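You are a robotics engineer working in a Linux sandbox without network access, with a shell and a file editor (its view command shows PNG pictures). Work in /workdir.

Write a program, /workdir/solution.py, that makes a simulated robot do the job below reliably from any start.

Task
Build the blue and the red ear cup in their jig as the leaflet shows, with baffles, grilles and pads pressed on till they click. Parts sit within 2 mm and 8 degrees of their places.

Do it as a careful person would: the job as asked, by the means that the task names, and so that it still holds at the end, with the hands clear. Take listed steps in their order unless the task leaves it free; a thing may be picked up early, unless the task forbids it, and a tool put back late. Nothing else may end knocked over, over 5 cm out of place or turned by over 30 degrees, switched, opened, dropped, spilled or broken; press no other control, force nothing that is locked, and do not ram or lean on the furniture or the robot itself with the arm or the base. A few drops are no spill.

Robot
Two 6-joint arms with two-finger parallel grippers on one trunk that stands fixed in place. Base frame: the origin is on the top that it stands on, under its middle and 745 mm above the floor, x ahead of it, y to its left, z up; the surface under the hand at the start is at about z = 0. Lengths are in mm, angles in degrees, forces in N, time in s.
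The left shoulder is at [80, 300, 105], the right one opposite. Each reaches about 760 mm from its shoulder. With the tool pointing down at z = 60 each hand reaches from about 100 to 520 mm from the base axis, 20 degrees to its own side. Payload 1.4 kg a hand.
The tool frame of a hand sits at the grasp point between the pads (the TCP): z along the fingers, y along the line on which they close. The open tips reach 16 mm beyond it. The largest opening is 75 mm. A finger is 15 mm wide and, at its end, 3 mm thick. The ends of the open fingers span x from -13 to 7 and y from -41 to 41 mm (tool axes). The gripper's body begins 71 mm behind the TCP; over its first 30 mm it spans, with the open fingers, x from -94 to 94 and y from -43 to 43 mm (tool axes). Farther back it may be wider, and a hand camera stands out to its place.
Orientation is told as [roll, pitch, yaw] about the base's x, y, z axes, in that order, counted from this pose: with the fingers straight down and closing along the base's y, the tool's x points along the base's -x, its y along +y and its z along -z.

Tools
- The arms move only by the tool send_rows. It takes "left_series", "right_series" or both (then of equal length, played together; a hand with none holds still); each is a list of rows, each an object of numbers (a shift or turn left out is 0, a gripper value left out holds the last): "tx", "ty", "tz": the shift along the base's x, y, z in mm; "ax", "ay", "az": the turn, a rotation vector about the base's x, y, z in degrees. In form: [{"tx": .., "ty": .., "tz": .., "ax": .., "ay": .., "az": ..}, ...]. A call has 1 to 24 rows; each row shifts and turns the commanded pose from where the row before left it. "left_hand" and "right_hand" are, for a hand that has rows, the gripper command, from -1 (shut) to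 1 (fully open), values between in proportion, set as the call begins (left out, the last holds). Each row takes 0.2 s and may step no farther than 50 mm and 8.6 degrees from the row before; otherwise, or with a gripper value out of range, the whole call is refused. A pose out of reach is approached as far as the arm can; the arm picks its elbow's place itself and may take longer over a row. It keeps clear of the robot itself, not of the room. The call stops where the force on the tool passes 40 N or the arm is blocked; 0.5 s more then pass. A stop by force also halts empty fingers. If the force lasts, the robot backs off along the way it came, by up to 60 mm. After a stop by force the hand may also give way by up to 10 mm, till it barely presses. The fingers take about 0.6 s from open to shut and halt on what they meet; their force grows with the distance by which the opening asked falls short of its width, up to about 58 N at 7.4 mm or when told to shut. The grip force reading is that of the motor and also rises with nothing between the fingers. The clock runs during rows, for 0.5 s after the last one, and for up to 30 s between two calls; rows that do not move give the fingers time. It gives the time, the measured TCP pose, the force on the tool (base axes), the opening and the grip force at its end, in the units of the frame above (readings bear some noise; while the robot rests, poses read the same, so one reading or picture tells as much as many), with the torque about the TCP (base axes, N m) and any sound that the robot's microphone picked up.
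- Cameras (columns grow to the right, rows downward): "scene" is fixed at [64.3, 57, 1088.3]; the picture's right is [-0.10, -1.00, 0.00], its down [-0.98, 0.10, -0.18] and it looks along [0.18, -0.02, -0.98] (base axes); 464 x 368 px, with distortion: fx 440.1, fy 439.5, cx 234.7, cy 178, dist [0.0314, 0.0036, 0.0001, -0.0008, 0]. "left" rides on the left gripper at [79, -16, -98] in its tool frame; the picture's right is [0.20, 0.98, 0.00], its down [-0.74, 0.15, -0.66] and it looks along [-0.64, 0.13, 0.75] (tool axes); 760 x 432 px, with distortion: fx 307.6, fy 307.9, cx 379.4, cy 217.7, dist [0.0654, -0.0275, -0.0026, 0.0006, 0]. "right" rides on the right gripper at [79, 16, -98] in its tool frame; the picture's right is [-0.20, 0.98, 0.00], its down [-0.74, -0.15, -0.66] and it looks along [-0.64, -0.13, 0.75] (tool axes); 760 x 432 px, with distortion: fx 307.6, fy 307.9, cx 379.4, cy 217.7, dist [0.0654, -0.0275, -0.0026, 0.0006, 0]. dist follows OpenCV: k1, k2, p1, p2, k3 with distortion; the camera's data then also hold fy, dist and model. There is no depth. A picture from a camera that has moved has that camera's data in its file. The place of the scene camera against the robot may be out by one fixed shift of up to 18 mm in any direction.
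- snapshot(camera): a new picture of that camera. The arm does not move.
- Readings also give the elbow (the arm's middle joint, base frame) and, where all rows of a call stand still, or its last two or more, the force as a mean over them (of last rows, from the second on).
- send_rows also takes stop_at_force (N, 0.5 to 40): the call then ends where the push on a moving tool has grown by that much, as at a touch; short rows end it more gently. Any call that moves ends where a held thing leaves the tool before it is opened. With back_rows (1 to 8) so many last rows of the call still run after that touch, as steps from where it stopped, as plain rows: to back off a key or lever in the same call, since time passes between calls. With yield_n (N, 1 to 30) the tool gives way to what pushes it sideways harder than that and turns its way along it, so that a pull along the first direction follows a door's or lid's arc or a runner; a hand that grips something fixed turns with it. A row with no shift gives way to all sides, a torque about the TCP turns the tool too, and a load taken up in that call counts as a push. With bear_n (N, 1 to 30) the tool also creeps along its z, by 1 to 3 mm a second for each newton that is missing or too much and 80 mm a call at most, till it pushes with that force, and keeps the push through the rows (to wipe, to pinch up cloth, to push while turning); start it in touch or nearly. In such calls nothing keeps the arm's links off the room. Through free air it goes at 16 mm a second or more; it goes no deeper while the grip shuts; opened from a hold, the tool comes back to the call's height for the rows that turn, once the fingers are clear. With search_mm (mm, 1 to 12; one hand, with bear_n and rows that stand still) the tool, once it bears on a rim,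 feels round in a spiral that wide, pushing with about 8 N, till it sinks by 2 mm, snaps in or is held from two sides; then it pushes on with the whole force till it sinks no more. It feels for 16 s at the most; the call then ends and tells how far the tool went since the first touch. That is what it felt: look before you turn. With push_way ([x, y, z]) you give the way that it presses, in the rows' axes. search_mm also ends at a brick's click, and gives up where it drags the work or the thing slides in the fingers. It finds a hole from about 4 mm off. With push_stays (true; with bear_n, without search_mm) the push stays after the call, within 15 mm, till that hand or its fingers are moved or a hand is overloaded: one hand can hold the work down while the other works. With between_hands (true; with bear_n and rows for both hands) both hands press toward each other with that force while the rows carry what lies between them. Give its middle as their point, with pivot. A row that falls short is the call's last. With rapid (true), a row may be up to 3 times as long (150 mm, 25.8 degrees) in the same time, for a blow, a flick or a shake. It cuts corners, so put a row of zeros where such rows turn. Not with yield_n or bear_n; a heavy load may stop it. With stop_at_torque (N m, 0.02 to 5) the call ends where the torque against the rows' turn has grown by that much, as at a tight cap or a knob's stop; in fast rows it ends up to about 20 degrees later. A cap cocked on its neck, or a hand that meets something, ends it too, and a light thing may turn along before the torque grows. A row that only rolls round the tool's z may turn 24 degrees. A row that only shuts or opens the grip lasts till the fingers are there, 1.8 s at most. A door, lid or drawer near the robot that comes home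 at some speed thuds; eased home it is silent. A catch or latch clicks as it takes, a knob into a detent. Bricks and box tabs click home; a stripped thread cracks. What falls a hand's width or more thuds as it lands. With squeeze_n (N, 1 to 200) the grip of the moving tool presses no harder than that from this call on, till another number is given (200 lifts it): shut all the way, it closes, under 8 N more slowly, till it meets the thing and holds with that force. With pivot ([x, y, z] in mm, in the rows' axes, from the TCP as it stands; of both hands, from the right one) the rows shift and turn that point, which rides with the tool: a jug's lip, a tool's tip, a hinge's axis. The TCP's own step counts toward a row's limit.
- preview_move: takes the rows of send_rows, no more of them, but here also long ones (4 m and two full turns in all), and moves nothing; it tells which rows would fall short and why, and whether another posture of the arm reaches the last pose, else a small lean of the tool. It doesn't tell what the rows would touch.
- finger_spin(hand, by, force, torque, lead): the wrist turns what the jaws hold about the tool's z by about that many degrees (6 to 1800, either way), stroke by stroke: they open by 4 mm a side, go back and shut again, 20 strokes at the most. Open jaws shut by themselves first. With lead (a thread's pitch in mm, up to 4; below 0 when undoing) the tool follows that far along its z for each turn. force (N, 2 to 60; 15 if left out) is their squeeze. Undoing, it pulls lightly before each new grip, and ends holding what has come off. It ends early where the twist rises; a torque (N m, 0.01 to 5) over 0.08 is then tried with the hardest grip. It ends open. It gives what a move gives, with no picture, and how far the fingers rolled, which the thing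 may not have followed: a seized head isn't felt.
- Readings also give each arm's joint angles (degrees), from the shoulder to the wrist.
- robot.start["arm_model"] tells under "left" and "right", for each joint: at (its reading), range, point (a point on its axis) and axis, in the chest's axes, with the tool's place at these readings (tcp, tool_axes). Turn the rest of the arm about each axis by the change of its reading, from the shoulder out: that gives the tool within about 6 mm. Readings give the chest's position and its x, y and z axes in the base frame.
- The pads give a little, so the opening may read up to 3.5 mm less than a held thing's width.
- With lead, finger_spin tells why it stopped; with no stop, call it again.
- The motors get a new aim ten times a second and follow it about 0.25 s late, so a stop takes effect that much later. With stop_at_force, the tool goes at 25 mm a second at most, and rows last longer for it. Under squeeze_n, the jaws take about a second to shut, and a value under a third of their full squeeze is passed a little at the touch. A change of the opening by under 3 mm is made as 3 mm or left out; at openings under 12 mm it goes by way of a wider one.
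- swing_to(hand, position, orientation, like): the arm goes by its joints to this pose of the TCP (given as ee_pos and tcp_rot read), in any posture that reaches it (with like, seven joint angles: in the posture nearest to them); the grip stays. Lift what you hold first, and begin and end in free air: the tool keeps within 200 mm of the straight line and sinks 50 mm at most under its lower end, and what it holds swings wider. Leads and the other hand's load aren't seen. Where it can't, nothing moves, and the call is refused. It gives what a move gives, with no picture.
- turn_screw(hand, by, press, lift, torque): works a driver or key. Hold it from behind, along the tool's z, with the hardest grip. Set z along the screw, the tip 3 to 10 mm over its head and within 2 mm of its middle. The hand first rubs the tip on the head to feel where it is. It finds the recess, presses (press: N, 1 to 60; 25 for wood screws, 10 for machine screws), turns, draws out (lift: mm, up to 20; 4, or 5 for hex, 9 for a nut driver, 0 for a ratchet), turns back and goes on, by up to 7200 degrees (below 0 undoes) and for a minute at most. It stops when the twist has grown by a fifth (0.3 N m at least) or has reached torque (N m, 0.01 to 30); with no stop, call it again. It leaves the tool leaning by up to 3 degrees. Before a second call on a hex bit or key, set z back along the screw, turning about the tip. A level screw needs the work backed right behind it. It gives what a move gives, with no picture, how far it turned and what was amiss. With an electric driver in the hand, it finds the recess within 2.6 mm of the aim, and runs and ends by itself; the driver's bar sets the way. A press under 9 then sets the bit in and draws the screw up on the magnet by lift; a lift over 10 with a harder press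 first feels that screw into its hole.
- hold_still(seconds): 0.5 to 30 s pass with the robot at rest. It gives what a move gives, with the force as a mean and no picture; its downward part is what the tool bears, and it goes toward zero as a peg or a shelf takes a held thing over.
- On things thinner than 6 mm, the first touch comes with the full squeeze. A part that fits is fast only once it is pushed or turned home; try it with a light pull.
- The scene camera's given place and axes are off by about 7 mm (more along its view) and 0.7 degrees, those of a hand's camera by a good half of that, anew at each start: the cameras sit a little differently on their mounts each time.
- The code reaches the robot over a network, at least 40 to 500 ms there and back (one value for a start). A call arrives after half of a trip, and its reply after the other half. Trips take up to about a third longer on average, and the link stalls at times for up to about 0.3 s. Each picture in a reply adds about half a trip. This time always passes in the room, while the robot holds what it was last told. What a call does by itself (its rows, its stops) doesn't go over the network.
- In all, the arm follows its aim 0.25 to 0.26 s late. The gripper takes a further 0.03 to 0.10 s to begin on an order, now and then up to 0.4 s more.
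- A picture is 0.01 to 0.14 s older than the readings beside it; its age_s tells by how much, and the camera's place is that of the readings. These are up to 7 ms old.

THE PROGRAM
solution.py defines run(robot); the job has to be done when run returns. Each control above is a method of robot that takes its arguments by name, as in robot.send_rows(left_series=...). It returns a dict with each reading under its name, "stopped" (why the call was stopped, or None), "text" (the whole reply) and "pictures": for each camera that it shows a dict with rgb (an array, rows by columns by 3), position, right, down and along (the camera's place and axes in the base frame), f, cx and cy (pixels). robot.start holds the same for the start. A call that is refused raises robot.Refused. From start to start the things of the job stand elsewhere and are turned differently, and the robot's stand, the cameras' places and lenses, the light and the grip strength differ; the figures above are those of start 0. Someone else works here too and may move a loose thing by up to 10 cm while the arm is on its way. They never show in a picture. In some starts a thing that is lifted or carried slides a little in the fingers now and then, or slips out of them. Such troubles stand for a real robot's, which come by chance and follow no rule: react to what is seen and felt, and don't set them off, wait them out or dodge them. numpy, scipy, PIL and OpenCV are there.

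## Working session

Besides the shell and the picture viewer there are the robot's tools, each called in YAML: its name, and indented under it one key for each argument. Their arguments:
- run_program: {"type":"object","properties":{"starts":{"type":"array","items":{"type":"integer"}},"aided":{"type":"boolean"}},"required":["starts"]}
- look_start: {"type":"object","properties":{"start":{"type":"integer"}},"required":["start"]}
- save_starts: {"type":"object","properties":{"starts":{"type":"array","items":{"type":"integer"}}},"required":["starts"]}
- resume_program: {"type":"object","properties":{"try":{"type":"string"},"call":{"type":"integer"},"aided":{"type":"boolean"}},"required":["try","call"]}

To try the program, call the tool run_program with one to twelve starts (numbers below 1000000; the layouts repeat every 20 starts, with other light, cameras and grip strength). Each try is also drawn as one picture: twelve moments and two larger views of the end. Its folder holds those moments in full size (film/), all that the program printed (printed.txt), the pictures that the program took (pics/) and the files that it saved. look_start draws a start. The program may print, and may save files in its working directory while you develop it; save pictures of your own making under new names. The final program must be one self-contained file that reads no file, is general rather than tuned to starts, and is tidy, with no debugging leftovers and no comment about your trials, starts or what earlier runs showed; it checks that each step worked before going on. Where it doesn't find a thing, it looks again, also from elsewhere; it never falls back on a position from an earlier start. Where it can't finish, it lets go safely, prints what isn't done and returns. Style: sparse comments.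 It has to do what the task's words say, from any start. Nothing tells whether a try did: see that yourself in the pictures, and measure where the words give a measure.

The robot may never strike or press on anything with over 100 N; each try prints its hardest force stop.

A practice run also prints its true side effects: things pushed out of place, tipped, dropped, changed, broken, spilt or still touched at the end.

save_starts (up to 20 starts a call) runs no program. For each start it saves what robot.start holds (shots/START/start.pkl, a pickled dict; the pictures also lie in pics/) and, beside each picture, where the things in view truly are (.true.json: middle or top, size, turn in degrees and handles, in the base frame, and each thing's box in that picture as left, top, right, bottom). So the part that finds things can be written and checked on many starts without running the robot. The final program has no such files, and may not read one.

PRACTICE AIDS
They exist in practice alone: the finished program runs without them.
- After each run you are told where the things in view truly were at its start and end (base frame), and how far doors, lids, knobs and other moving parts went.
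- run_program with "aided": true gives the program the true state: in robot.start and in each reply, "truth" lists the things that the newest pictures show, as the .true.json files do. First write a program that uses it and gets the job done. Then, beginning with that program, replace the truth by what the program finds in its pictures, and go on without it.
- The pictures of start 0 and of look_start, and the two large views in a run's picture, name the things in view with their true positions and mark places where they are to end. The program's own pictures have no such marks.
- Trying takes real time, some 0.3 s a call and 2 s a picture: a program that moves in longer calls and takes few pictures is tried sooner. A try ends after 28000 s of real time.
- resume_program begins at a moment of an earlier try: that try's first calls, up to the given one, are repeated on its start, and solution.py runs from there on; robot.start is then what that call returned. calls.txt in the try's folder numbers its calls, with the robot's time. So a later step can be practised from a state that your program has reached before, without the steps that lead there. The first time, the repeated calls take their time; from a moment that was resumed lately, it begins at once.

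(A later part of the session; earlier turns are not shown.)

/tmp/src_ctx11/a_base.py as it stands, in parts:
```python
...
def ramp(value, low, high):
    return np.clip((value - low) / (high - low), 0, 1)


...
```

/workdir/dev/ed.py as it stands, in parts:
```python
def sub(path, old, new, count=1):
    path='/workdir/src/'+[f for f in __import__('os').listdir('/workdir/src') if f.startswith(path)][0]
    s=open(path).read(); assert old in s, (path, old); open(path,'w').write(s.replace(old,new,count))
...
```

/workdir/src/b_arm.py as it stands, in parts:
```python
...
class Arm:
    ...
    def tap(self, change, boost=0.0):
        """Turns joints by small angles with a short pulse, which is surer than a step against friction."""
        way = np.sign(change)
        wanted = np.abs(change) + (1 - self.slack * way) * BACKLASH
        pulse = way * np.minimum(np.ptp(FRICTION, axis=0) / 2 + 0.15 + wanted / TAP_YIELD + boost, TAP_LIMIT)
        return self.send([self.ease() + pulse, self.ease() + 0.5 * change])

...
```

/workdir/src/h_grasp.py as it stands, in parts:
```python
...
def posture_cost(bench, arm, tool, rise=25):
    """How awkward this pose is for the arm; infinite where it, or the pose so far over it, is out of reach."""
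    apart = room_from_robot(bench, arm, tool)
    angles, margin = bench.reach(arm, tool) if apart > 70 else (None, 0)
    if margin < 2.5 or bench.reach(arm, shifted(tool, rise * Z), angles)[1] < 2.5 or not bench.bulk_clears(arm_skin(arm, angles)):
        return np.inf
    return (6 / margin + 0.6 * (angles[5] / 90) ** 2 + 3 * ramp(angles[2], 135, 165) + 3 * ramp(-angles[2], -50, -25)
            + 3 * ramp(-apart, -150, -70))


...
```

```bash
cd /workdir; PYTHONPATH=dev python - <<'EOF'
from ed import *
sub('b','''        pulse = way * np.minimum(np.ptp(FRICTION, axis=0) / 2 + 0.15 + wanted / TAP_YIELD + boost, TAP_LIMIT)''','''        outstretched = 0.55 * ramp(-self.angles[2], -120, -75) * np.eye(6)[1]
        pulse = way * np.minimum(np.ptp(FRICTION, axis=0) / 2 + 0.15 + outstretched + wanted / TAP_YIELD + boost, TAP_LIMIT)''')
sub('h','3 * ramp(-angles[2], -50, -25)','5 * ramp(-angles[2], -57, -27)')
EOF
S=330 python dev/z.py 042_start92 179:grille 180:grille 181:grille 183:grille 185:grille; python dev/lg.py 042_start92 -k 'found grille' -n 5; python dev/lg.py 042_start92 -k 'sight grille|aim|rests|slid' -f 'grille pic 182' -n 12 -w 140; sed -n 95,253p src/f_find.py
```

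```text
found grille None [340.5 126.9 8.] 4 0.76
 sight grille pic 182 agr 0.50 at [296.8 -187.3 68.3] tilt 0.2 moved [0.2 0.1 0.] TRUE [292.0, -190.0, 74.0] t7 y1.0
 sight grille pic 182 agr 0.55 at [295.4 -188.4 70.6] tilt 3.1 moved [-1.5 -0.9 2.4] TRUE [292.0, -190.0, 74.0] t7 y1.0
 sight grille pic 183 agr 0.52 at [297.2 -186.6 50.6] tilt 0.5 moved [-0. 0.1 -0.1] TRUE [293.0, -189.0, 57.0] t7 y1.0
 sight grille pic 183 agr 0.48 at [296.7 -187.9 51.7] tilt 2.5 moved [-0.6 -1.1 1.] TRUE [293.0, -189.0, 57.0] t7 y1.0
 sight grille pic 184 agr 0.51 at [297. -186.6 48.5] tilt 1.0 moved [-0. -0. -0.1] TRUE [293.0, -189.0, 55.0] t8 y1.0
 sight grille pic 184 agr 0.48 at [296.5 -188.1 49.7] tilt 2.5 moved [-0.6 -1.4 1.2] TRUE [293.0, -189.0, 55.0] t8 y1.0
aim [0.2 0. -0.] [0.21 -0.17 0.] 7.9 0.9
 sight grille pic 185 agr 0.29 at [296.6 -187. 40.7] tilt 0.1 moved [0.1 -0.5 0.] TRUE [292.0, -190.0, 44.0] t9 y0.0
 sight grille pic 185 agr 0.62 at [295. -188.6 43.] tilt 2.0 moved [-1.4 -2. 0.4] TRUE [292.0, -190.0, 44.0] t9 y0.0
 sight grille pic 185 agr 0.13 at [296.2 -186.7 47.8] tilt 2.5 moved [-0.8 -0.2 -0.8] TRUE [292.0, -190.0, 44.0] t9 y0.0
rests grille [-1.41 -2.05 2.35] 2.0 1.67 -1.22 0
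 sight grille pic 186 agr 0.15 at [296.6 -186.4 40.9] tilt 0.0 moved [0.1 0.1 0.2] TRUE [292.0, -190.0, 44.0] t9 y0.0
            inside = (u > 0) & (u < 8) & (np.abs(v) < LEAFLET_HALF)
            outside = (u > -14) & (u < 8) & (np.abs(v) < LEAFLET_HALF + 30) & ~inside
            score = mean_over(covered, np.float32(inside)) - mean_over(covered, np.float32(outside))
            score[self.cells[..., 0] > 660] = 0
            place = np.unravel_index(np.argmax(score), score.shape)
            if score[place] > best[0]:
                best = score[place], frame(turn(Z * yaw), self.cells[place])
        trace("leaflet", best[0], best[1][:3, 3], turn_of(best[1][:3, :3]))  # DEV
        return best[1]

    def account_for(self, part):
        """The top is bare where a part hid it, but for the post that it may rest on."""
        distance = np.linalg.norm((self.cells - part.middle)[..., :2], axis=-1)
        self.unknown &= distance > part.shape.radius + 9
        if part.lowest > BOARD_TOP + 4 and part.kind in ("baffle", "grille") and not self.at(self.plate, part.middle):
            self.unknown |= distance < POST_RADIUS

    def gap_under(self, part):
        rims = apply(part.pose, part.shape.rims[:, :3])
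        return np.percentile(rims[:, 2] - self.at(self.level, rims), 2)

    def at(self, layer, points):
        index = np.clip(np.rint((np.asarray(points)[..., :2] - self.low) / CELL).astype(int), 0, np.array(layer.shape) - 1)
        return layer[index[..., 0], index[..., 1]]


def good_views(pictures, middle, radius, count):
    """The pictures that show a place best, from sides that differ."""
    rated = []
    for picture in pictures:
        ray = unit(picture.pose[:3, 3] - middle)
        if ray[2] > 0.4 and -ray @ picture.pose[:3, 2] > 0.55:
            shown = picture.shows(picture.project(middle + ring(radius + 3, 0, 12))).mean()
            if shown > 0.6:
                rated.append([shown ** 3 * picture.scale_at(middle) * ray[2], ray, picture])
    chosen = []
    while rated and len(chosen) < count:
        _, ray, picture = rated.pop(int(np.argmax([r[0] for r in rated])))
        chosen.append(picture)
        for other in rated:
            other[0] *= 1 - 0.6 * ramp(other[1] @ ray, 0.7, 1.0)
    return chosen


def likely_axes(kind, level_only):
    """Ways in which a part may lie."""
    if level_only:
        return [turn(Z * yaw) for yaw in ((0, 45, 90, 135) if kind == "board" else (0,))]
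    tilts = {"lens": (45, 90, 135, 180), "driver": (20, 35), "board": (20,)}.get(kind, (15,))
    return [turn(turn(Z * way) @ X * tilt) @ R for tilt in tilts for way in range(0, 360, {90: 24, 180: 360}.get(tilt, 60))
            for R in likely_axes(kind, True)[::2]]


def hole_agrees(lens, views):
    """From 0 to 1: whether the views show a dark hole in the one end of a lens, and none in the other."""
    votes, weights = [0.5], [0.1]
    for picture, shift in zip(views, lens.shifts):
        facing = unit(picture.pose[:3, 3] - lens.middle) @ lens.pose[:3, 2]
        z, radius = (lens.shape.height, 6.4) if facing > 0 else (0, 3.8)
        hole, face = (picture.colours(picture.project(apply(lens.pose, ring(r, z, 8)) + shift)).sum(-1) + 20 for r in (1.3, radius))
        dark = ramp(np.median(face) / np.mean(hole), 1.1, 1.3)
        votes.append(dark if facing > 0 else 1 - dark)
        weights.append(ramp(abs(facing), 0.3, 0.6))
    return np.average(votes, weights=weights)


def fit_at(kind, colour, place, pictures, gap_under, others):
    """The best fit of a part about a place, with its agreement."""
    shape = SHAPES[kind]
    views = good_views(pictures, place, shape.radius, 5)
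    others = [p for p in others if np.linalg.norm(p.middle - place) < 75]

    def rough(R, middle, lift=0.0):
        part = Part(kind, colour, frame(R, middle - R[:, 2] * shape.height / 2))
        part.pose[2, 3] += lift - gap_under(part)
        part.fit(views[:3], (6, 3.5), [10, 10, 3, 6, 6, 20], others)
        return part.fit(views[:3], (2,), [5, 5, 3, 8, 8, 10], others)

    def fine(part):
        part.fit(views, (3, 2), [5, 5, 4, 10, 10, 10], others)
        part.fit(views, (1.5, 1.5), [5, 5, 4, 10, 10, 10], others)
        part.agreement *= 1 - ramp(abs(gap_under(part) - 3), 7, 16)
        if kind == "lens":
            part.agreement *= 0.6 + 0.4 * ramp(hole_agrees(part, views), 0.1, 0.6)
        return part

    def ranked(parts):
        return sorted(parts, key=lambda p: -p.agreement)

    if not views:
        return None
    tried = [rough(R, place, lift) for lift in {"baffle": (8, 0), "grille": (6, 0)}.get(kind, (0,)) for R in likely_axes(kind, True)]
    best = ranked(tried)[0]
    if best.agreement < 0.6 or kind in ("lens", "board"):
        middles = [place] if best.agreement < 0.35 else [place, best.middle] if kind == "lens" else [best.middle]
        tried += [rough(R, middle) for middle in middles for R in likely_axes(kind, False)]
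    best = ranked(fine(part) for part in ranked(tried)[:5])[0]
    for _ in range(2):
        if 0.33 < best.agreement < 0.6:
            steps = np.vstack([np.eye(6), -np.eye(6)]) * [2.5, 2.5, 2.5, 14, 14, 20]
            best = ranked([best] + [fine(Part(kind, colour, nudged(best.pose, step))) for step in steps])[0]
    return best


def look_alike(kind, colour, plan, free, on_plate):
    """How much each free cell looks like the middle of this kind of part."""
    radius, (material, _, hole) = SHAPES[kind].radius, LOOKS[kind]
    if kind == "lens" and plan.cells[0, 0, 2] > 15:
        # On the pale jig it stands out only by its dark hole and its bright top.
        light = cv2.GaussianBlur(plan.mean["light"], (0, 0), 0.5)
        round_hole = np.min([np.roll(light, step[:2], (0, 1)) for step in np.rint(ring(3, 0, 8)).astype(int)], 0)
        top = mean_over(light, disc(7)) - cv2.dilate(mean_over(light, disc(3)), np.uint8(disc(15, 12)))
        return free * on_plate * np.maximum(1.5 * (round_hole - light), 0.5 + top)
    if kind == "lens":
        free = free & ~on_plate
    layer = plan.mean[colour or material] * free
    score = mean_over(layer, disc(radius, hole)) - 0.6 * mean_over(layer, disc(radius + 14, radius + 5))
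    if kind == "board":
        green = plan.mean["mat"] * free
        score += mean_over((1 - green) * free * (plan.weight > 0.05), disc(5)) * mean_over(green, disc(14, 9)) ** 2
    return free * score


def likely_places(kind, colour, plans, ground, known, count):
    """The places that look most like this kind of part."""
    radius, rated, places = SHAPES[kind].radius, [], []
    for plan in (plans[z] for z in LOOKS[kind][1]):
        free = ground.at(ground.padded, plan.cells) < 25
        for part in known:
            free &= np.linalg.norm((plan.cells - part.middle)[..., :2], axis=-1) > part.shape.radius + 1
        rated += plan.peaks(look_alike(kind, colour, plan, free, ground.at(ground.plate, plan.cells)), radius + 5, count)
    for _, place in sorted(rated, key=lambda r: -r[0]):
        if all(np.linalg.norm((place - other)[:2]) > radius for other in places):
            places.append(place)
    return places


def find_parts(wanted, pictures, ground, known, low, high):
    """Looks for the wanted (kind, colour) pairs in a window of the top; the known parts are left out."""
    plans = {10: Plan(pictures, low, high, 10, ("snow", "green", "mat", "gold", "black", "rough", "blue", "red")),
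             18: Plan(pictures, low, high, 18, ("light", "rough", "blue", "red"))}
    found = []
    for kind, colour in sorted(set(wanted), key=lambda w: (list(LOOKS).index(w[0]), w[1])):
        count, fits = wanted.count((kind, colour)), []
        for place in likely_places(kind, colour, plans, ground, known + found, count + 4):
            if sum(p.agreement > 0.68 for p in fits) >= count:
                break
            part = fit_at(kind, colour, place, pictures, ground.gap_under, known + found)
            trace("fit", kind, colour, place, part and (round(part.agreement, 2), part.middle.round(1), round(part.tilt)))  # DEV
            if part is not None and part.agreement > 0.38 and ground.at(ground.padded, part.middle) < 25:
                fits.append(part)
        for part in sorted(fits, key=lambda p: -p.agreement):
            apart = [np.linalg.norm(part.middle - p.middle) / max(part.shape.radius, p.shape.radius) for p in known + found]
            if count and min(apart, default=1) > 0.7:
                found.append(part)
                count -= 1
    return found
```

View /tmp/v.png

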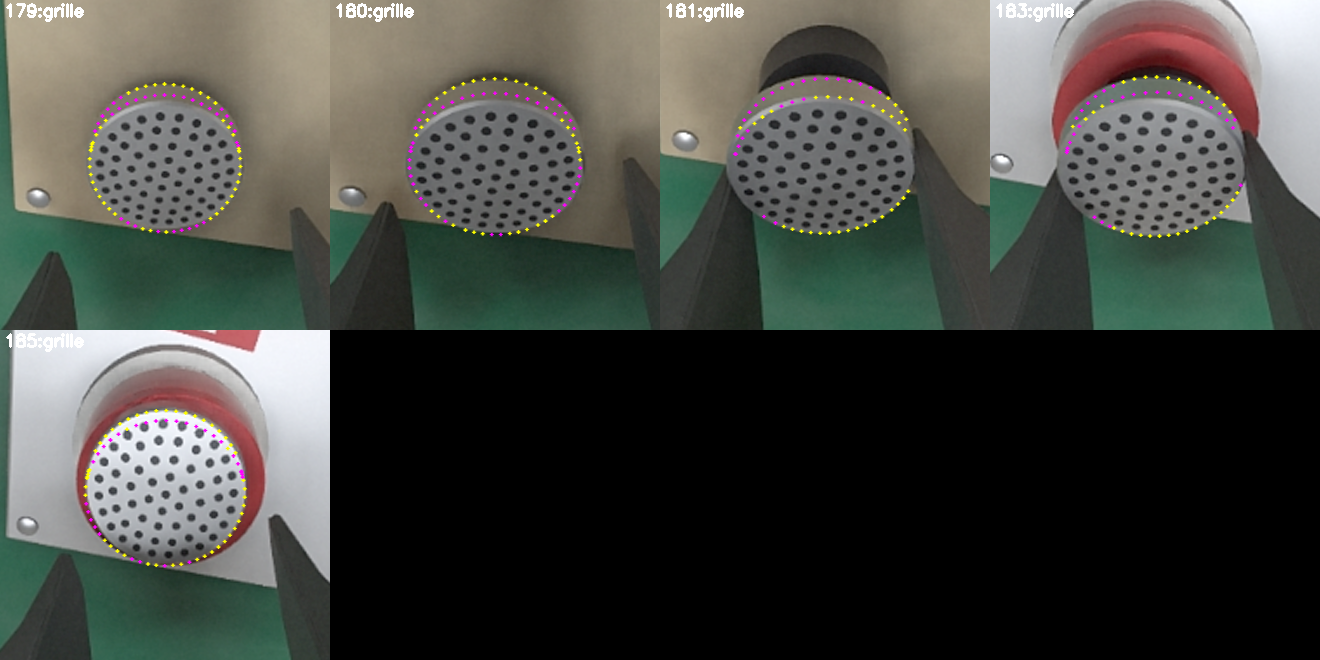

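```bash
cd /workdir; ls; wc -l src/*.py; ls runs | tail -5; cat dev/stub.py
```

```text
dev
lib
pics
runs
shots
solution.py
src
start0
surv
   101 src/a_base.py
   338 src/b_arm.py
   163 src/c_pic.py
   131 src/d_jig.py
   238 src/e_parts.py
   253 src/f_find.py
   190 src/g_survey.py
   241 src/h_grasp.py
   401 src/i_handle.py
   214 src/j_main.py
  2270 total
042_start91
042_start92
042_start93
042_start94
042_start95
import sys; sys.path.insert(0,'/workdir/dev')
import devtools, traceback, os
def run(robot):
    m=devtools.load(); rec=devtools.Rec(m,robot)
    if os.path.exists('/workdir/dev/hook.py'): exec(open('/workdir/dev/hook.py').read(),dict(m=m,rec=rec,robot=robot,D=devtools))
    try: m.run(robot)
    except Exception: rec('EXC',traceback.format_exc()); print('EXC')
    rec.save(rec.bench)
```

```bash
cd /workdir; cat src/a_base.py src/b_arm.py
```

```text
"""Builds the blue and the red ear cup in their jig, in the order of the leaflet."""
import heapq
from functools import cached_property

import cv2
import numpy as np
from scipy.ndimage import distance_transform_edt, gaussian_filter1d
from scipy.optimize import lsq_linear
from scipy.spatial.transform import Rotation

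X, Y, Z = np.eye(3)


class Trouble(Exception):
    """A step went wrong, but can be tried again."""


def trace(*what):  # DEV
    pass  # DEV


def unit(v):
    return v / (np.linalg.norm(v, axis=-1, keepdims=True) + 1e-12)


def turn(degrees):
    return cv2.Rodrigues(np.radians(np.asarray(degrees, float)))[0]


def turn_of(R):
    return Rotation.from_matrix(R).as_rotvec(degrees=True)


def frame(R=None, p=(0, 0, 0)):
    T = np.eye(4)
    T[:3, 3] = p
    if R is not None:
        T[:3, :3] = R
    return T


def inverse(T):
    return frame(T[:3, :3].T, -T[:3, :3].T @ T[:3, 3])


def apply(T, points):
    return np.asarray(points) @ T[:3, :3].T + T[:3, 3]


def shifted(T, v):
    return frame(T[:3, :3], T[:3, 3] + v)


def nudged(T, step):
    """T shifted by step[:3] and turned about its own origin by step[3:]."""
    return frame(turn(step[3:]) @ T[:3, :3], T[:3, 3] + step[:3])


def step_between(A, B):
    return np.r_[B[:3, 3] - A[:3, 3], turn_of(B[:3, :3] @ A[:3, :3].T)]


def angle_between(a, b):
    return np.degrees(np.arccos(np.clip(unit(a) @ unit(b), -1, 1)))


def turn_onto(a, b):
    axis = np.cross(a, b)
    return turn(unit(axis if np.linalg.norm(axis) > 1e-9 else X) * angle_between(a, b))


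def nearest_rotation(M):
    u, _, v = np.linalg.svd(np.array(M, float))
    return u @ v


def hand_axes(heading, lean=0.0):
    """Fingers down, the camera facing the heading, the tips leaning that way."""
    return turn(Z * heading) @ turn(-Y * lean) @ np.diag([-1.0, 1.0, -1.0])


def ramp(value, low, high):
    return np.clip((value - low) / (high - low), 0, 1)


def ring(radius, z=0.0, count=48):
    a = np.arange(count) * 2 * np.pi / count
    return np.c_[radius * np.cos(a), radius * np.sin(a), np.full(count, float(z))]


def spread(corners, counts, inset=0.08):
    """Points and directions along a chain of straight edges."""
    corners = np.array(corners, float)
    points, ways = [], []
    for a, b, count in zip(corners, corners[1:], counts):
        t = inset + (1 - 2 * inset) * (np.arange(count) + 0.5) / count
        points.append(a + t[:, None] * (b - a))
        ways.append(np.tile(unit(b - a), (count, 1)))
    return np.vstack(points), np.vstack(ways)


# ---------------------------------------------------------------- arms

JOINTS = [0, 1, 3, 4, 5, 6]
# Degrees by which a motor's aim has to lead its joint, for either way.
FRICTION = np.array([[-0.42, -1.25, -0.95, -0.6, -0.62, -0.6], [0.38, 0.8, 0.8, 0.65, 0.58, 0.6]])
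BREAKAWAY = 1.5  # the most that the shoulder needs to start downward
SCATTER = np.array([0.12, 0.2, 0.2, 0.12, 0.12, 0.15])
TAP_YIELD = np.array([0.26, 0.56, 0.47, 0.33, 0.34, 0.33])
TAP_LIMIT = np.array([3.2, 3.2, 3.2, 4, 4, 4])
# A link lags behind its motor by the backlash, and by a share of the motor's lead.
BACKLASH = np.array([0.075, 0.01, 0.025, 0.025, 0.02, 0.01])
FLEX = np.array([0.35, 0.066, 0.03, 0.063, 0.09, 0.13])
LAG = BACKLASH + FLEX * np.ptp(FRICTION, axis=0) / 2
STIFFNESS = np.array([1.05, 1.05, 1.05, 0.13, 0.13, 0.13])  # N m for each degree of lead
FULL_GAP = 75.0
TIP = 16.0
# Spread of an arm's unknown errors: joint zeros, lag, sag, tool and foot (shift, turn).
ERROR_SPREAD = np.r_[0.6, 0.7, 0.7, 4, 2, 2.5, [0.3] * 6, [0.25] * 4,
                     0.7, 0.7, 1.2, [0.3] * 3, [25.0] * 3, 0.25, 0.9]
SAG = np.array([0.3, 0.35, 0.95, 0.8])  # degrees that the shoulder, elbow and wrist joints give under their load


def row_of(step):
    return dict(zip(("tx", "ty", "tz", "ax", "ay", "az"), map(float, step)))


class Arm:
    """One arm: its readings, its true pose as calibrated, and moves that allow for its friction."""

    def __init__(self, robot, side):
        self.robot, self.side = robot, side
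        self.sign = 1 if side == "left" else -1
        start = robot.start
        model = start["arm_model"][side]
        chest = np.array(start["chest position"]) * Z
        self.zero = np.array(model["at"])[JOINTS]
        self.limits = np.array(model["range"])[JOINTS].T
        self.pivots = np.array(model["point"])[JOINTS] + chest
        self.axes = unit(np.array(model["axis"])[JOINTS])
        self.rest = frame(nearest_rotation(np.array(model["tool_axes"]).T), model["tcp"] + chest)
        self.foot = self.pivots[0] * [1, 1, 0]
        self.given_mount = inverse(self.rest) @ camera_frame(start["pictures"][side])
        self.mount = self.given_mount.copy()
        self.errors = np.zeros(len(ERROR_SPREAD))
        self.gains = np.ones(3, np.float32)
        self.local = np.eye(4)
        self.lead = FRICTION.copy()
        self.slack = np.zeros(6)
        self.angles = self.zero.copy()
        self.read(start)
        self.aim = self.angles.copy()
        self.commanded, self.unsure = self.chain(self.aim)[0], False
        self.held = self.in_hand = self.width = self.parked = None
        self.snaps, self.calibrated = 0, False

    def chain(self, angles):
        """The tool's pose, its change per degree of each joint, and the joints' places."""
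        R, t = np.eye(3), np.zeros(3)
        axes, pivots = np.empty((6, 3)), np.empty((6, 3))
        for i in range(6):
            axes[i], pivots[i] = R @ self.axes[i], R @ self.pivots[i] + t
            R = R @ turn(self.axes[i] * (angles[i] - self.zero[i]))
            t = pivots[i] - R @ self.pivots[i]
        T = frame(R, t) @ self.rest
        return T, np.vstack([np.radians(np.cross(axes, T[:3, 3] - pivots)).T, axes.T]), pivots

    def modelled(self, angles, lag, errors):
        T, J, pivots = self.chain(angles)
        reach = [np.linalg.norm((p - self.foot)[:2]) for p in (pivots[1], pivots[2], pivots[4])]
        links = angles + errors[:6] - lag * (1 + errors[6:12])
        wrist = np.sum(J[3:].T * np.cross(Z, apply(T, [-40, 0, -120]) - pivots), 1)[3:5] / 100
        links[1:5] += (SAG + errors[12:16]) * np.r_[(reach[1] + 2 * reach[2]) / 800 - 1, (reach[2] - reach[1]) / 300 - 1, wrist]
        T = self.chain(links)[0] @ nudged(np.eye(4), errors[16:22])
        return nudged(frame(p=self.foot), np.r_[errors[22:], 0]) @ shifted(T, -self.foot)

    def pose_at(self, angles, lag=0.0):
        return self.local @ self.modelled(angles, lag, self.errors)

    @property
    def lag(self):
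        lead = self.aim - self.ease()
        return BACKLASH * self.slack + FLEX * np.r_[np.clip(lead[0], -0.5, 0.5), lead[1:]]

    @property
    def pose(self):
        return self.pose_at(self.angles, self.lag)

    @property
    def heading(self):
        return np.degrees(np.arctan2(-self.pose[0, 1], self.pose[1, 1]))

    def distance_to(self, place):
        return np.linalg.norm((place - self.foot)[:2])

    def solve(self, target, angles):
        """Joint angles for a true pose, and their distance from the joints' ends (below 0: out of reach)."""
        weight, angles = np.r_[1, 1, 1, 3, 3, 3], angles.copy()
        for _ in range(25):
            miss = step_between(self.pose_at(angles), target) * weight
            if np.abs(miss).max() < 0.03:
                return angles, min((angles - self.limits[0]).min(), (self.limits[1] - angles).min())
            J = self.chain(angles)[1] * weight[:, None]
            change = np.linalg.solve(J.T @ J + 0.01 * np.eye(6), J.T @ miss)
            angles += change * min(1, 30 / np.abs(change).max())
        return angles, -99.0

    def nearest(self, target, angles):
        """Joint angles that come nearest to a pose; at the joints' ends the tool leans rather than strays."""
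        weight, angles = np.r_[1, 1, 1, 0.7, 0.7, 0.7], self.within_limits(angles, 1.3)
        for _ in range(12):
            miss = step_between(self.pose_at(angles), target) * weight
            J = np.vstack([self.chain(angles)[1] * weight[:, None], 0.1 * np.eye(6)])
            change = lsq_linear(J, np.r_[miss, np.zeros(6)], self.limits + [[1.2], [-1.2]] - angles, "bvls").x
            angles = angles + change * min(1, 15 / (np.abs(change).max() + 1e-9))
            if np.abs(change).max() < 0.01:
                break
        return angles

    def follow(self, angles):
        self.slack = np.clip(self.slack + (angles - self.angles) / BACKLASH, -1, 1)
        self.angles = angles

    def refine(self, angles, seen, weight):
        """Joint angles that agree with both the given ones and a pose of the tool."""
        T, J, _ = self.chain(angles)
        J = J * weight[:, None]
        return angles + np.linalg.solve(J.T @ J + np.eye(6), J.T @ (step_between(T, seen) * weight))

    def read(self, reply, path=()):
        side, self.reply = self.side, reply
        R = Rotation.from_euler("xyz", reply[side + "_tcp_rot"], degrees=True).as_matrix() @ hand_axes(0)
        angles = self.refine(np.array(reply[side + "_joint angles"])[JOINTS],
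                             frame(R, reply[side + "_ee_pos"]), np.r_[1, 1, 1, 0.7, 0.7, 0.7])
        for via in path:
            self.follow(np.where(np.abs(via - angles) > 0.7, via, self.angles))
        self.follow(angles)
        self.gap = reply[side + "_finger_gap"]
        self.force = np.array(reply[side + "_contact_force"])
        self.moment = np.array(reply[side + "_moment"])

    def rows_to(self, aims):
        """Rows that lead the commanded pose through these aims; the robot counts shifts in tenths of a millimetre."""
        rows = []
        for aim in aims:
            following = self.chain(aim)[0]
            step = step_between(self.commanded, following)
            for left in range(int(max(np.linalg.norm(step[:3]) / 49, np.linalg.norm(step[3:]) / 8.5)) + 1, 0, -1):
                step = step_between(self.commanded, following) / left
                step = np.r_[step[:3].round(1), step[3:].round(2)]
                self.commanded = nudged(self.commanded, step)
                rows.append(row_of(step))
        return rows

    def listen(self, reply):
        self.snaps += any(line.startswith("heard") and ("snap" in line or "click" in line) for line in reply["text"].splitlines())
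        return reply

    def within_limits(self, angles, margin=0.3):
        return np.clip(angles, self.limits[0] + margin, self.limits[1] - margin)

    def send(self, aims, path=(), gap=None, **options):
        """Commands these motor aims, one row each; tells why they were not reached, if so."""
        if gap is not None:
            options[self.side + "_hand"] = float(np.clip(2 * gap / FULL_GAP - 1, -1, 1))
        before = self.angles  # DEV
        aims = self.within_limits(np.array(aims))
        rows, upset = self.rows_to(aims), None
        while rows and not upset:
            reply = self.robot.send_rows(**{self.side + "_series": rows[:24]}, **options)
            rows, upset = rows[24:], reply["stopped"] or ("out of reach" if "out of reach" in reply["text"] else None)
            self.listen(reply)
        self.read(reply, () if upset else path)
        self.aim = aims[-1]
        trace("send", self, aims, before, reply, options)  # DEV
        if upset:
            self.aim, self.commanded, self.unsure = self.angles.copy(), self.chain(self.angles)[0], True
            if not reply["stopped"]:
                self.regain()
        return upset

    def regain(self):
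        """Makes the commanded pose known again; the robot changes it where the arm falls short."""
        side, reply, here = self.side, self.reply, self.chain(self.angles)[0]
        outward = unit((here[:3, 3] - self.foot) * [1, 1, 0])
        for shift in (0 * Z, 4 * Z, 8 * Z + 4 * outward, 8 * Z - 4 * outward, 30 * Z):
            try:
                swung = self.robot.swing_to(hand=side, position=list(map(float, reply[side + "_ee_pos"] + shift)),
                                            orientation=reply[side + "_tcp_rot"], like=reply[side + "_joint angles"])
            except self.robot.Refused:
                continue
            self.aim, self.commanded, self.unsure = self.angles, shifted(here, shift), False
            for _ in range(3):
                self.aim = self.refine(self.aim, self.commanded, np.full(6, 10.0))
            self.read(swung)
            trace("regained", side, shift, (self.aim - self.angles).round(2))  # DEV
            return

    def aims_for(self, path, care=0.0):
        """Motor aims that lead each joint by its friction, so that it comes to rest on the path."""
        aims, last = [], self.angles
        way = np.zeros(6)
        for angles in path:
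            way = np.where(np.abs(angles - last) > 0.02, np.sign(angles - last), way)
            lead = np.where(way > 0, self.lead[1], np.where(way < 0, self.lead[0], self.lead.mean(0)))
            aims.append(self.within_limits(angles + lead + way * (LAG - care * SCATTER)))
            last = angles
        return aims, way

    def learn(self, before, way):
        lead = self.aim - self.angles
        for j in np.flatnonzero(way):
            k = int(way[j] > 0)
            if (self.angles[j] - before[j]) * way[j] > 0.15 or (lead[j] - self.lead[k, j]) * way[j] > 0:
                self.lead[k, j] += 0.5 * (np.clip(lead[j], FRICTION[k, j] - 0.55, FRICTION[k, j] + 0.55) - self.lead[k, j])

    def run(self, path, gap=None, rest=0, care=0.0):
        """Follows a path of joint angles."""
        for i in range(0, len(path), 14):
            part = path[i:i + 14]
            aims, way = self.aims_for(part, care)
            aims += aims[-1:] * (rest if i + 14 >= len(path) else 0)
            before = self.angles if len(part) < 3 else part[-3]
            upset = self.send(aims, part, gap)
            if not upset:
                self.learn(before, way)
            elif upset != "out of reach" or np.abs(self.angles - part[-1]).max() > 4:
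                raise Trouble("the %s arm was stopped (%s)" % (self.side, upset))

    def sweep(self, start, end):
        """Joint angles along an even turn of all joints."""
        fine = [self.chain(start + (end - start) * t)[0] for t in np.linspace(0, 1, 7)]
        steps = np.array([step_between(a, b) for a, b in zip(fine, fine[1:])])
        count = int(6 * max(np.linalg.norm(steps[:, :3], axis=1).max() / 38,
                            np.linalg.norm(steps[:, 3:], axis=1).max() / 7.3)) + 1
        return [start + (end - start) * (i + 1) / count for i in range(count)]

    def allowed(self, aims):
        """Whether the robot would follow these aims without meeting itself, its fingers as open as they are."""
        poses = [self.chain(a)[0] for a in [self.aim] + aims[::-(len(aims) // 23 + 1)][::-1]]
        rows = [row_of(step_between(a, b)) for a, b in zip(poses, poses[1:])]
        return "every row is in reach" in self.robot.preview_move(**{self.side + "_series": rows})["text"]

    def move(self, target, pace=30.0, **options):
        """Takes the tool along a straight line."""
        begin, path = self.pose_at(self.angles), [self.angles]
        step = step_between(begin, target)
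        count = int(max(np.linalg.norm(step[:3]) / pace, np.linalg.norm(step[3:]) / 6)) + 1
        for i in range(count):
            path.append(self.nearest(nudged(begin, step * (i + 1) / count), path[-1]))
        self.run(path[1:], **options)

    def ease(self):
        """The motor aims at which no joint is inclined to creep."""
        return self.angles + FRICTION.mean(0)

    def tap(self, change, boost=0.0):
        """Turns joints by small angles with a short pulse, which is surer than a step against friction."""
        way = np.sign(change)
        wanted = np.abs(change) + (1 - self.slack * way) * BACKLASH
        outstretched = 0.55 * ramp(-self.angles[2], -120, -75) * np.eye(6)[1]
        pulse = way * np.minimum(np.ptp(FRICTION, axis=0) / 2 + 0.15 + outstretched + wanted / TAP_YIELD + boost, TAP_LIMIT)
        return self.send([self.ease() + pulse, self.ease() + 0.5 * change])

    def settle(self, target, point=TIP * Z, across=0.5, along=0.7, tilt=1.5, twist=3.0, tries=9):
        """Edges on till a point of the tool is where the target puts it; the wrist does the finest part."""
        tolerance = np.r_[across, across, along, tilt, tilt, twist]
        offset, boost = frame(p=point), np.zeros(6)
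        for attempt in range(tries + 1):
            now = self.pose @ offset
            miss = step_between(now, target @ offset) / tolerance
            worst = max(np.hypot(*miss[:2]), abs(miss[2]), np.hypot(*miss[3:5]), abs(miss[5]))
            if worst < 1 + 0.06 * attempt or attempt == tries:
                break
            J = self.chain(self.angles)[1]
            J[:3] += np.radians(np.cross(J[3:].T, now[:3, :3] @ point)).T
            J /= tolerance[:, None]
            options = []
            for bits in range(1, 64):
                used = [j for j in range(6) if bits >> j & 1]
                change = np.zeros(6)
                change[used] = np.linalg.lstsq(J[:, used], miss, rcond=None)[0]
                scatter = (0.04 + 0.2 * np.abs(change[used]))
                options.append((np.sum((J @ change - miss) ** 2) + np.sum((J[:, used] * scatter) ** 2), bits, change))
            change, before = 0.85 * min(options)[2], self.angles
            boost = np.where(boost * change > 0, boost, 0)
            if self.tap(change, np.abs(boost)):
                break
            stuck = (self.angles - before) * np.sign(change) < 0.3 * np.abs(change)
            boost = np.where(stuck, boost + 0.3 * np.sign(change), 0)
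        if attempt == tries:
            self.regain()
        trace("settle", self.side, attempt, (miss * tolerance).round(2))  # DEV
        return worst

    def sink(self, most, step=4.0):
        """Lowers the hand by the shoulder alone till it leans lightly on something; False if it sinks this far instead."""
        lever = -np.degrees(self.chain(self.angles)[1][2, 1]) / 1000
        firm, stride = BREAKAWAY + 2.5 * lever / STIFFNESS[1], np.degrees(step / 1000 / lever)
        aim, lowest, stuck = self.ease(), self.pose[2, 3] - most, False
        aim[1] = self.angles[1] + FRICTION[1, 1]
        while not stuck and self.pose[2, 3] > lowest:
            before, last, aim = self.pose[2, 3], aim, aim.copy()
            aim[1] = min(aim[1] + stride, self.angles[1] + firm)
            leaning = aim[1] > self.angles[1] + firm - 0.01
            stuck = self.send([(last + aim) / 2, aim, aim]) or (leaning and before - self.pose[2, 3] < 0.4)
            trace("dipped", round(before - self.pose[2, 3], 2), round(aim[1] - self.angles[1], 2))  # DEV
        return bool(stuck)

    def bear(self, force, point=TIP * Z, rows=4):
        """Pushes straight down at a point of the tool, with about this force beyond the joints' friction."""
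        T, J, _ = self.chain(self.angles)
        torque = -force * np.degrees(J[2] + np.radians(np.cross(J[3:].T, T[:3, :3] @ point))[:, 2]) / 1000
        lead = torque / STIFFNESS
        aim = self.ease() + lead + np.clip(lead, -1, 1) * np.ptp(FRICTION, axis=0) / 2
        return self.send([self.aim + (aim - self.aim) * min(i / rows, 1) for i in range(1, rows + 3)])

    def drift(self, point):
        """How a point moves for each millimetre that the hand sinks."""
        T, J, _ = self.chain(self.angles)
        way = J[:3, 1] + np.radians(np.cross(J[3:, 1], point - self.pose[:3, 3]))
        return way / -way[2]

    def fingers(self, gap, rest=3, **options):
        """Opens or shuts the hand, the joints at ease where they stand."""
        self.send([self.ease()] * rest, gap=gap, **options)

    def widen(self, gap):
        if not self.held and self.gap < gap - 3:
            self.fingers(gap, rest=4)

    def look(self):
        data = self.listen(self.robot.snapshot(camera=self.side))["pictures"][self.side]
        self.follow(self.refine(self.angles, camera_frame(data) @ inverse(self.given_mount), np.r_[0.5, 0.5, 0.5, 1, 1, 1]))
        picture = Picture(data, self)
        trace("picture", picture, data)  # DEV
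        return picture
```

```bash
cd /workdir; cat src/h_grasp.py 
```

```text
# ---------------------------------------------------------------- choosing grasps

# Width of the gripped wall, height of the fingertips on the part, squeeze, and the lean that suits the cup.
GRIPS = {"shell": (56, 10, 20, 4), "lens": (18, 3.0, 30, 17), "board": (9, 7.8, 30, 4), "baffle": (56, 1.1, 20, 4),
         "driver": (40, 6.2, 30, 4), "grille": (45, -0.5, 30, 4), "pad": (58, 2, 6, 4)}
# Height of each part's underside over the jig's plate, in the order of the leaflet.
SEATS = {"shell": 0.6, "lens": 0.2, "board": 6.3, "baffle": 20.9, "driver": 21.9, "grille": 28.9, "pad": 28.9}
# Heights over its seat: at which a part meets the rim that guides it, at which it may be let go, and the most at which it then rests.
MOUTHS = {"shell": (4.0, 1.8, 1.0), "lens": (2.9, 1.5, 1.0), "board": (4.9, 2.4, 1.0), "baffle": (3.9, 2.7, 2.4),
          "driver": (7.0, 5.8, 1.0), "grille": (5.0, 3.4, 2.4), "pad": (7.5, 4.8, 4.6)}
LEANS = (-30, -22, -14, -6, 0, 4, 9, 13, 17, 22, 28, 34, 40)
LET_GO = 6.0
NEST_ROOM = 45.0
# What is left to do for a lens that is let go at a tilt: up to 108 degrees it falls on its side, beyond that on its face.
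TILT_COSTS = ([0, 20, 45, 55, 60, 108, 112, 172, 177], [0, 1, 5, 8, 12, 12, 50, 50, 35])


class Hold:
    """A way to hold a part: the tool's pose in the part's frame."""

    def __init__(self, kind, azimuth, lean, rise=0.0):
        self.azimuth, self.lean, self.rise = azimuth, lean, rise
        self.width, tips = GRIPS[kind][:2]
        if kind == "board" and azimuth % 180:
            self.width = 13
        R, slant = hand_axes(azimuth, lean), (lean + 90) % 180 - 90
        along = 3.5 * np.clip(slant / 25, -1, 1)
        anchor, corner = [along, 0, TIP], (6.3 - abs(along)) * abs(np.sin(np.radians(slant)))
        if abs(lean) < 50:
            height = tips + rise + corner
        elif abs(lean) > 130:
            height = SHAPES[kind].height - 1.5 - rise - corner
        else:
            anchor, height = [0, 0, TIP - 5 + rise], SHAPES[kind].height * 0.64
        self.tool = frame(R, Z * height - R @ anchor)


def way_out(tool):
    """The steepest way up that keeps the fingers in their planes."""
    return unit(Z - tool[2, 1] * tool[:3, 1])


def hand_cost(bench, tool, gap, part, width=None):
    """How tight it is for the hand to come down to this pose, and to shut to this width; infinite where there is no room."""
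    ground, tips, body = bench.ground, apply(tool, finger_skin(gap)), apply(tool, hand_skin(gap))
    swept = np.vstack([tips] + [apply(tool, finger_skin(less)) for less in np.arange(width or gap, gap, 4)])
    if np.min(swept[:, 2] - ground.at(ground.fixed, swept)) < 0.7 or not bench.bulk_clears(body, [part], True):
        return np.inf
    room = bench.room_at(np.vstack([swept] + [tips + way_out(tool) * up for up in (4, 9, 15)]), [part])
    if room < 1.0:
        return np.inf
    beside = tips[:, None] + ring(3, 0, 4)
    on_step = np.mean(beside[..., 2] < ground.at(ground.fixed, beside))
    on_post = np.mean(ground.at(ground.unknown, beside) & (beside[..., 2] < POST_TOP + 1))
    return 6 / min(room, 10) - 0.6 + 3 * ramp(on_step, 0, 0.02) + 4 * ramp(on_post, 0, 0.05) + 5 * (not bench.bulk_clears(body, [part]))


def robot_cost(bench, arm, tool, gap=0.0):
    """Infinite unless the robot lets the hand come down to this pose, with some millimetres to spare."""
    if room_from_robot(bench, arm, tool) > 160:
        return 0.0
    bench.park(bench.other(arm))
    arm.widen(gap)
    angles, inward = bench.reach(arm, tool)[0], unit((arm.foot - tool[:3, 3]) * [1, 1, 0])
    above = bench.raised(arm, angles, 100)
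    for spare, cost in ((3, np.inf), (9, 3.0)):
        aims = [arm.angles + t * (above - arm.angles) for t in (0.25, 0.5, 0.75, 1)]
        for up in np.linspace(40, 0, 4):
            over = arm.nearest(shifted(tool, way_out(tool) * up + spare * inward), angles)
            aims += [over + [side, 0, 0, 0, 0, 0] + arm.lead[k] * [0, 1, 1, 1, 0, 0] for side, k in ((1, 0), (1, 1), (-1, 1), (-1, 0))]
        if not arm.allowed(aims):
            return cost
    return 0.0


def room_from_robot(bench, arm, tool):
    hand = apply(tool, [[0, 0, 0], [79, 0, -104], [-94, 0, -85]])[:, :2]
    return min(np.linalg.norm(hand - place[:2], axis=1).min() for place in (arm.foot, bench.other(arm).foot, 0 * Z))


def posture_cost(bench, arm, tool, rise=25):
    """How awkward this pose is for the arm; infinite where it, or the pose so far over it, is out of reach."""
    apart = room_from_robot(bench, arm, tool)
    angles, margin = bench.reach(arm, tool) if apart > 70 else (None, 0)
    if margin < 2.5 or bench.reach(arm, shifted(tool, rise * Z), angles)[1] < 2.5 or not bench.bulk_clears(arm_skin(arm, angles)):
        return np.inf
    return (6 / margin + 0.6 * (angles[5] / 90) ** 2 + 3 * ramp(angles[2], 135, 165) + 5 * ramp(-angles[2], -57, -27)
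            + 3 * ramp(-apart, -150, -70))


def lean_cost(tool):
    lean, roll = np.degrees(np.arcsin(np.clip([-tool[2, 0], tool[2, 1]], -1, 1)))
    if tool[2, 2] > -0.7 or not -35 < lean < 42 or abs(roll) > 32:
        return np.inf
    return ((lean - 3) / 24) ** 2 + (roll / 14) ** 2


def cheapest(options, *stages):
    """The best of these (cost, option) pairs; each stage adds a cost, and is asked only where that may matter."""
    heap = [(cost, i, 0, cost, option) for i, (cost, option) in enumerate(options) if cost < np.inf]
    heapq.heapify(heap)
    while heap:
        _, i, done, cost, option = heapq.heappop(heap)
        if done == len(stages):
            return cost, option
        cost += stages[done](option)
        if cost < np.inf:
            heapq.heappush(heap, (cost - 0.1 * (done + 1), i, done + 1, cost, option))
    return np.inf, None


def headings(arm, place, step=20):
    out = place - arm.foot
    return [(twist, np.degrees(np.arctan2(out[1], out[0])) + twist) for twist in range(-100, 101, step)]


def failure_cost(bench, part, arm, tool):
    """What speaks against a pose, from the attempts that failed there."""
    steps = [step_between(pose, tool) for kind, other, pose in bench.failed if other is arm and kind == part.kind]
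    return sum(1 + 2 * (np.linalg.norm(step[3:]) < 25) for step in steps if np.linalg.norm(step[:2]) < 25)


def righting_cost(bench, arm, part, pose):
    """For a lens that falls on its side from this pose: how hard it will be to take it so that it can be stood up."""
    if abs(pose[2, 2]) > 0.5:
        return 0.0
    centre = frame(p=Z * part.shape.height / 2)
    R = turn_onto(pose[:3, 2], pose[:3, 2] * [1, 1, 0]) @ pose[:3, :3]
    fallen = frame(R, np.r_[(pose @ centre)[:2, 3], part.shape.radius]) @ inverse(centre)
    holds = [Hold(part.kind, np.degrees(np.arctan2(R[2, 1], R[2, 0])) + side, lean) for side in (0, 180) for lean in (56, -50)]
    return min(20, cheapest([(0, fallen @ hold.tool) for hold in holds], lean_cost, lambda tool: posture_cost(bench, arm, tool),
                            lambda tool: hand_cost(bench, tool, holds[0].width + 14, part))[0])


def way_down(bench, arm, part, hold, poses):
    """The cheapest of these (cost, pose of the part) for letting go of it with this hold."""
    return cheapest([(cost + lean_cost(pose @ hold.tool) + failure_cost(bench, part, arm, pose @ hold.tool), pose) for cost, pose in poses],
                    lambda pose: hand_cost(bench, pose @ hold.tool, hold.width + LET_GO, part),
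                    lambda pose: posture_cost(bench, arm, pose @ hold.tool, 45 if part.kind in ("lens", "board") else 30),
                    lambda pose: righting_cost(bench, arm, part, pose),
                    lambda pose: robot_cost(bench, arm, pose @ hold.tool, hold.width + LET_GO))


def seat_poses(arm, part, hold, seat):
    seat, distance = shifted(seat, MOUTHS[part.kind][1] * Z), arm.distance_to(seat[:3, 3])
    cost = ((hold.lean - GRIPS[part.kind][3]) / 11) ** 2 + 6 * ramp(distance, 410, 510)
    if abs(hold.lean) > 41 or distance > 510:
        return []
    if part.kind == "board":
        return [(cost, seat @ frame(turn(Z * yaw))) for yaw in (90, -90)]
    return [(cost + abs(twist) / 400, frame(turn(Z * (heading - hold.azimuth)), seat[:3, 3]))
            for twist, heading in headings(arm, seat[:3, 3])]


def free_spots(bench, part, arms):
    """Places on the bare mat that these arms reach well, with their costs."""
    ground, radius = bench.ground, part.shape.radius
    places = ground.cells * [1, 1, 0]
    room = distance_transform_edt(~ground.unknown & (ground.fixed == 0)) * CELL
    for other in bench.parts:
        if other is not part:
            room = np.minimum(room, np.linalg.norm((places - other.middle)[..., :2], axis=-1) - other.shape.radius)
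    cost = np.where(room > radius + 8, 3 * ramp(radius + 30 - room, 0, 22), np.inf)
    if part.tilt > 60:
        cost += 8 * ramp(-room, -120, -20)
    for arm in arms:
        cost += ((np.linalg.norm(places - arm.foot, axis=-1) - 310) / 120) ** 4 + 3 * ramp(-places[..., 0], -150, -90)
    for middle in NEST_Y.values():
        cost[np.linalg.norm((places - apply(bench.jig, middle * Y))[..., :2], axis=-1) < NEST_ROOM + radius + 8] = np.inf
    spots = []
    while len(spots) < 5 and cost.min() < 25:
        index = np.unravel_index(np.argmin(cost), cost.shape)
        spots.append((cost[index], places[index]))
        cost[np.linalg.norm(places - places[index], axis=-1) < 45] = np.inf
    return spots


def lowest_of(pose, part, tool, width):
    """The lowest point of a part and the fingers that hold it, the tool given in its frame."""
    return apply(pose, np.vstack([part.shape.rims[:, :3], apply(tool, finger_skin(width + LET_GO))]))[:, 2].min()


def spot_poses(arm, part, hold, spots, most_tilt):
    """Ways to set a part down: as nearly upright as the hand can lean, or else upside down."""
    poses, turned_over = [], (hold.lean + 360) % 360 - 180
    for lean in {np.clip(hold.lean, *ends) for ends in ((-34, 41), (-22, 30))} | {np.clip(turned_over, -34, 41)}:
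        lying = Part(part.kind, None, frame(hand_axes(0, lean) @ hold.tool[:3, :3].T))
        if lying.tilt < most_tilt:
            lying.pose[:3, 3] = Z - np.r_[lying.middle[:2], lowest_of(lying.pose, part, hold.tool, hold.width)]
            poses += [(cost + abs(twist) / 400 + np.interp(lying.tilt, *TILT_COSTS), frame(turn(Z * heading), spot) @ lying.pose)
                      for cost, spot in spots for twist, heading in headings(arm, spot, 33)]
    return poses


class Move:
    """A plan to carry a part: with which arm and hold, how wide to open, and where to put it."""

    def __init__(self, arm, hold, tool):
        self.arm, self.hold, self.tool = arm, hold, tool
        self.opening = self.goal = None


def holds_of(part):
    if part.kind == "board":
        azimuths = range(0, 360, 90)
    else:
        up = part.pose[2, :3]
        azimuths = np.arange(0, 360, 15) + (np.degrees(np.arctan2(up[1], up[0])) if part.tilt > 5 else 0)
    leans = LEANS + (tuple(range(50, 181, 6)) + tuple(range(-50, -181, -6)) if part.kind == "lens" else ())
    return [Hold(part.kind, azimuth, lean, rise) for lean in leans for azimuth in azimuths for rise in (0, 1.9, 3.8)]


def plan_move(bench, part, goals):
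    """The cost and the plan of the best way to take a part to one of goals(arm, hold)."""
    moves, downs = [], {}
    arms = [arm for arm in bench.arms if arm.distance_to(part.middle) < 660]
    lying = shifted(part.pose, np.clip(-bench.ground.gap_under(part), 0, 3.5) * Z)
    for hold in holds_of(part):
        tool = lying @ hold.tool
        moves += [(lean_cost(tool) + 0.8 * hold.rise + failure_cost(bench, part, arm, tool), Move(arm, hold, tool)) for arm in arms]

    def putting(move):
        arm, hold = move.arm, move.hold
        key = (arm, hold.lean, hold.rise, hold.azimuth * (part.kind == "board"))
        if key not in downs:
            downs[key] = way_down(bench, arm, part, hold, goals(arm, hold)) + (hold,)
        cost, goal, first = downs[key]
        if goal is not None:
            move.goal = goal @ first.tool @ inverse(hold.tool)
        return cost

    def room(move):
        width = move.hold.width
        cost, move.opening = cheapest([(0, width + 14), (0.8, width + 9), (2.5, width + 5)],
                                      lambda gap: hand_cost(bench, move.tool, gap, part, width))
        return cost

    return cheapest(moves, lambda move: posture_cost(bench, move.arm, move.tool), room, putting,
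                    lambda move: robot_cost(bench, move.arm, move.tool, move.opening))
```

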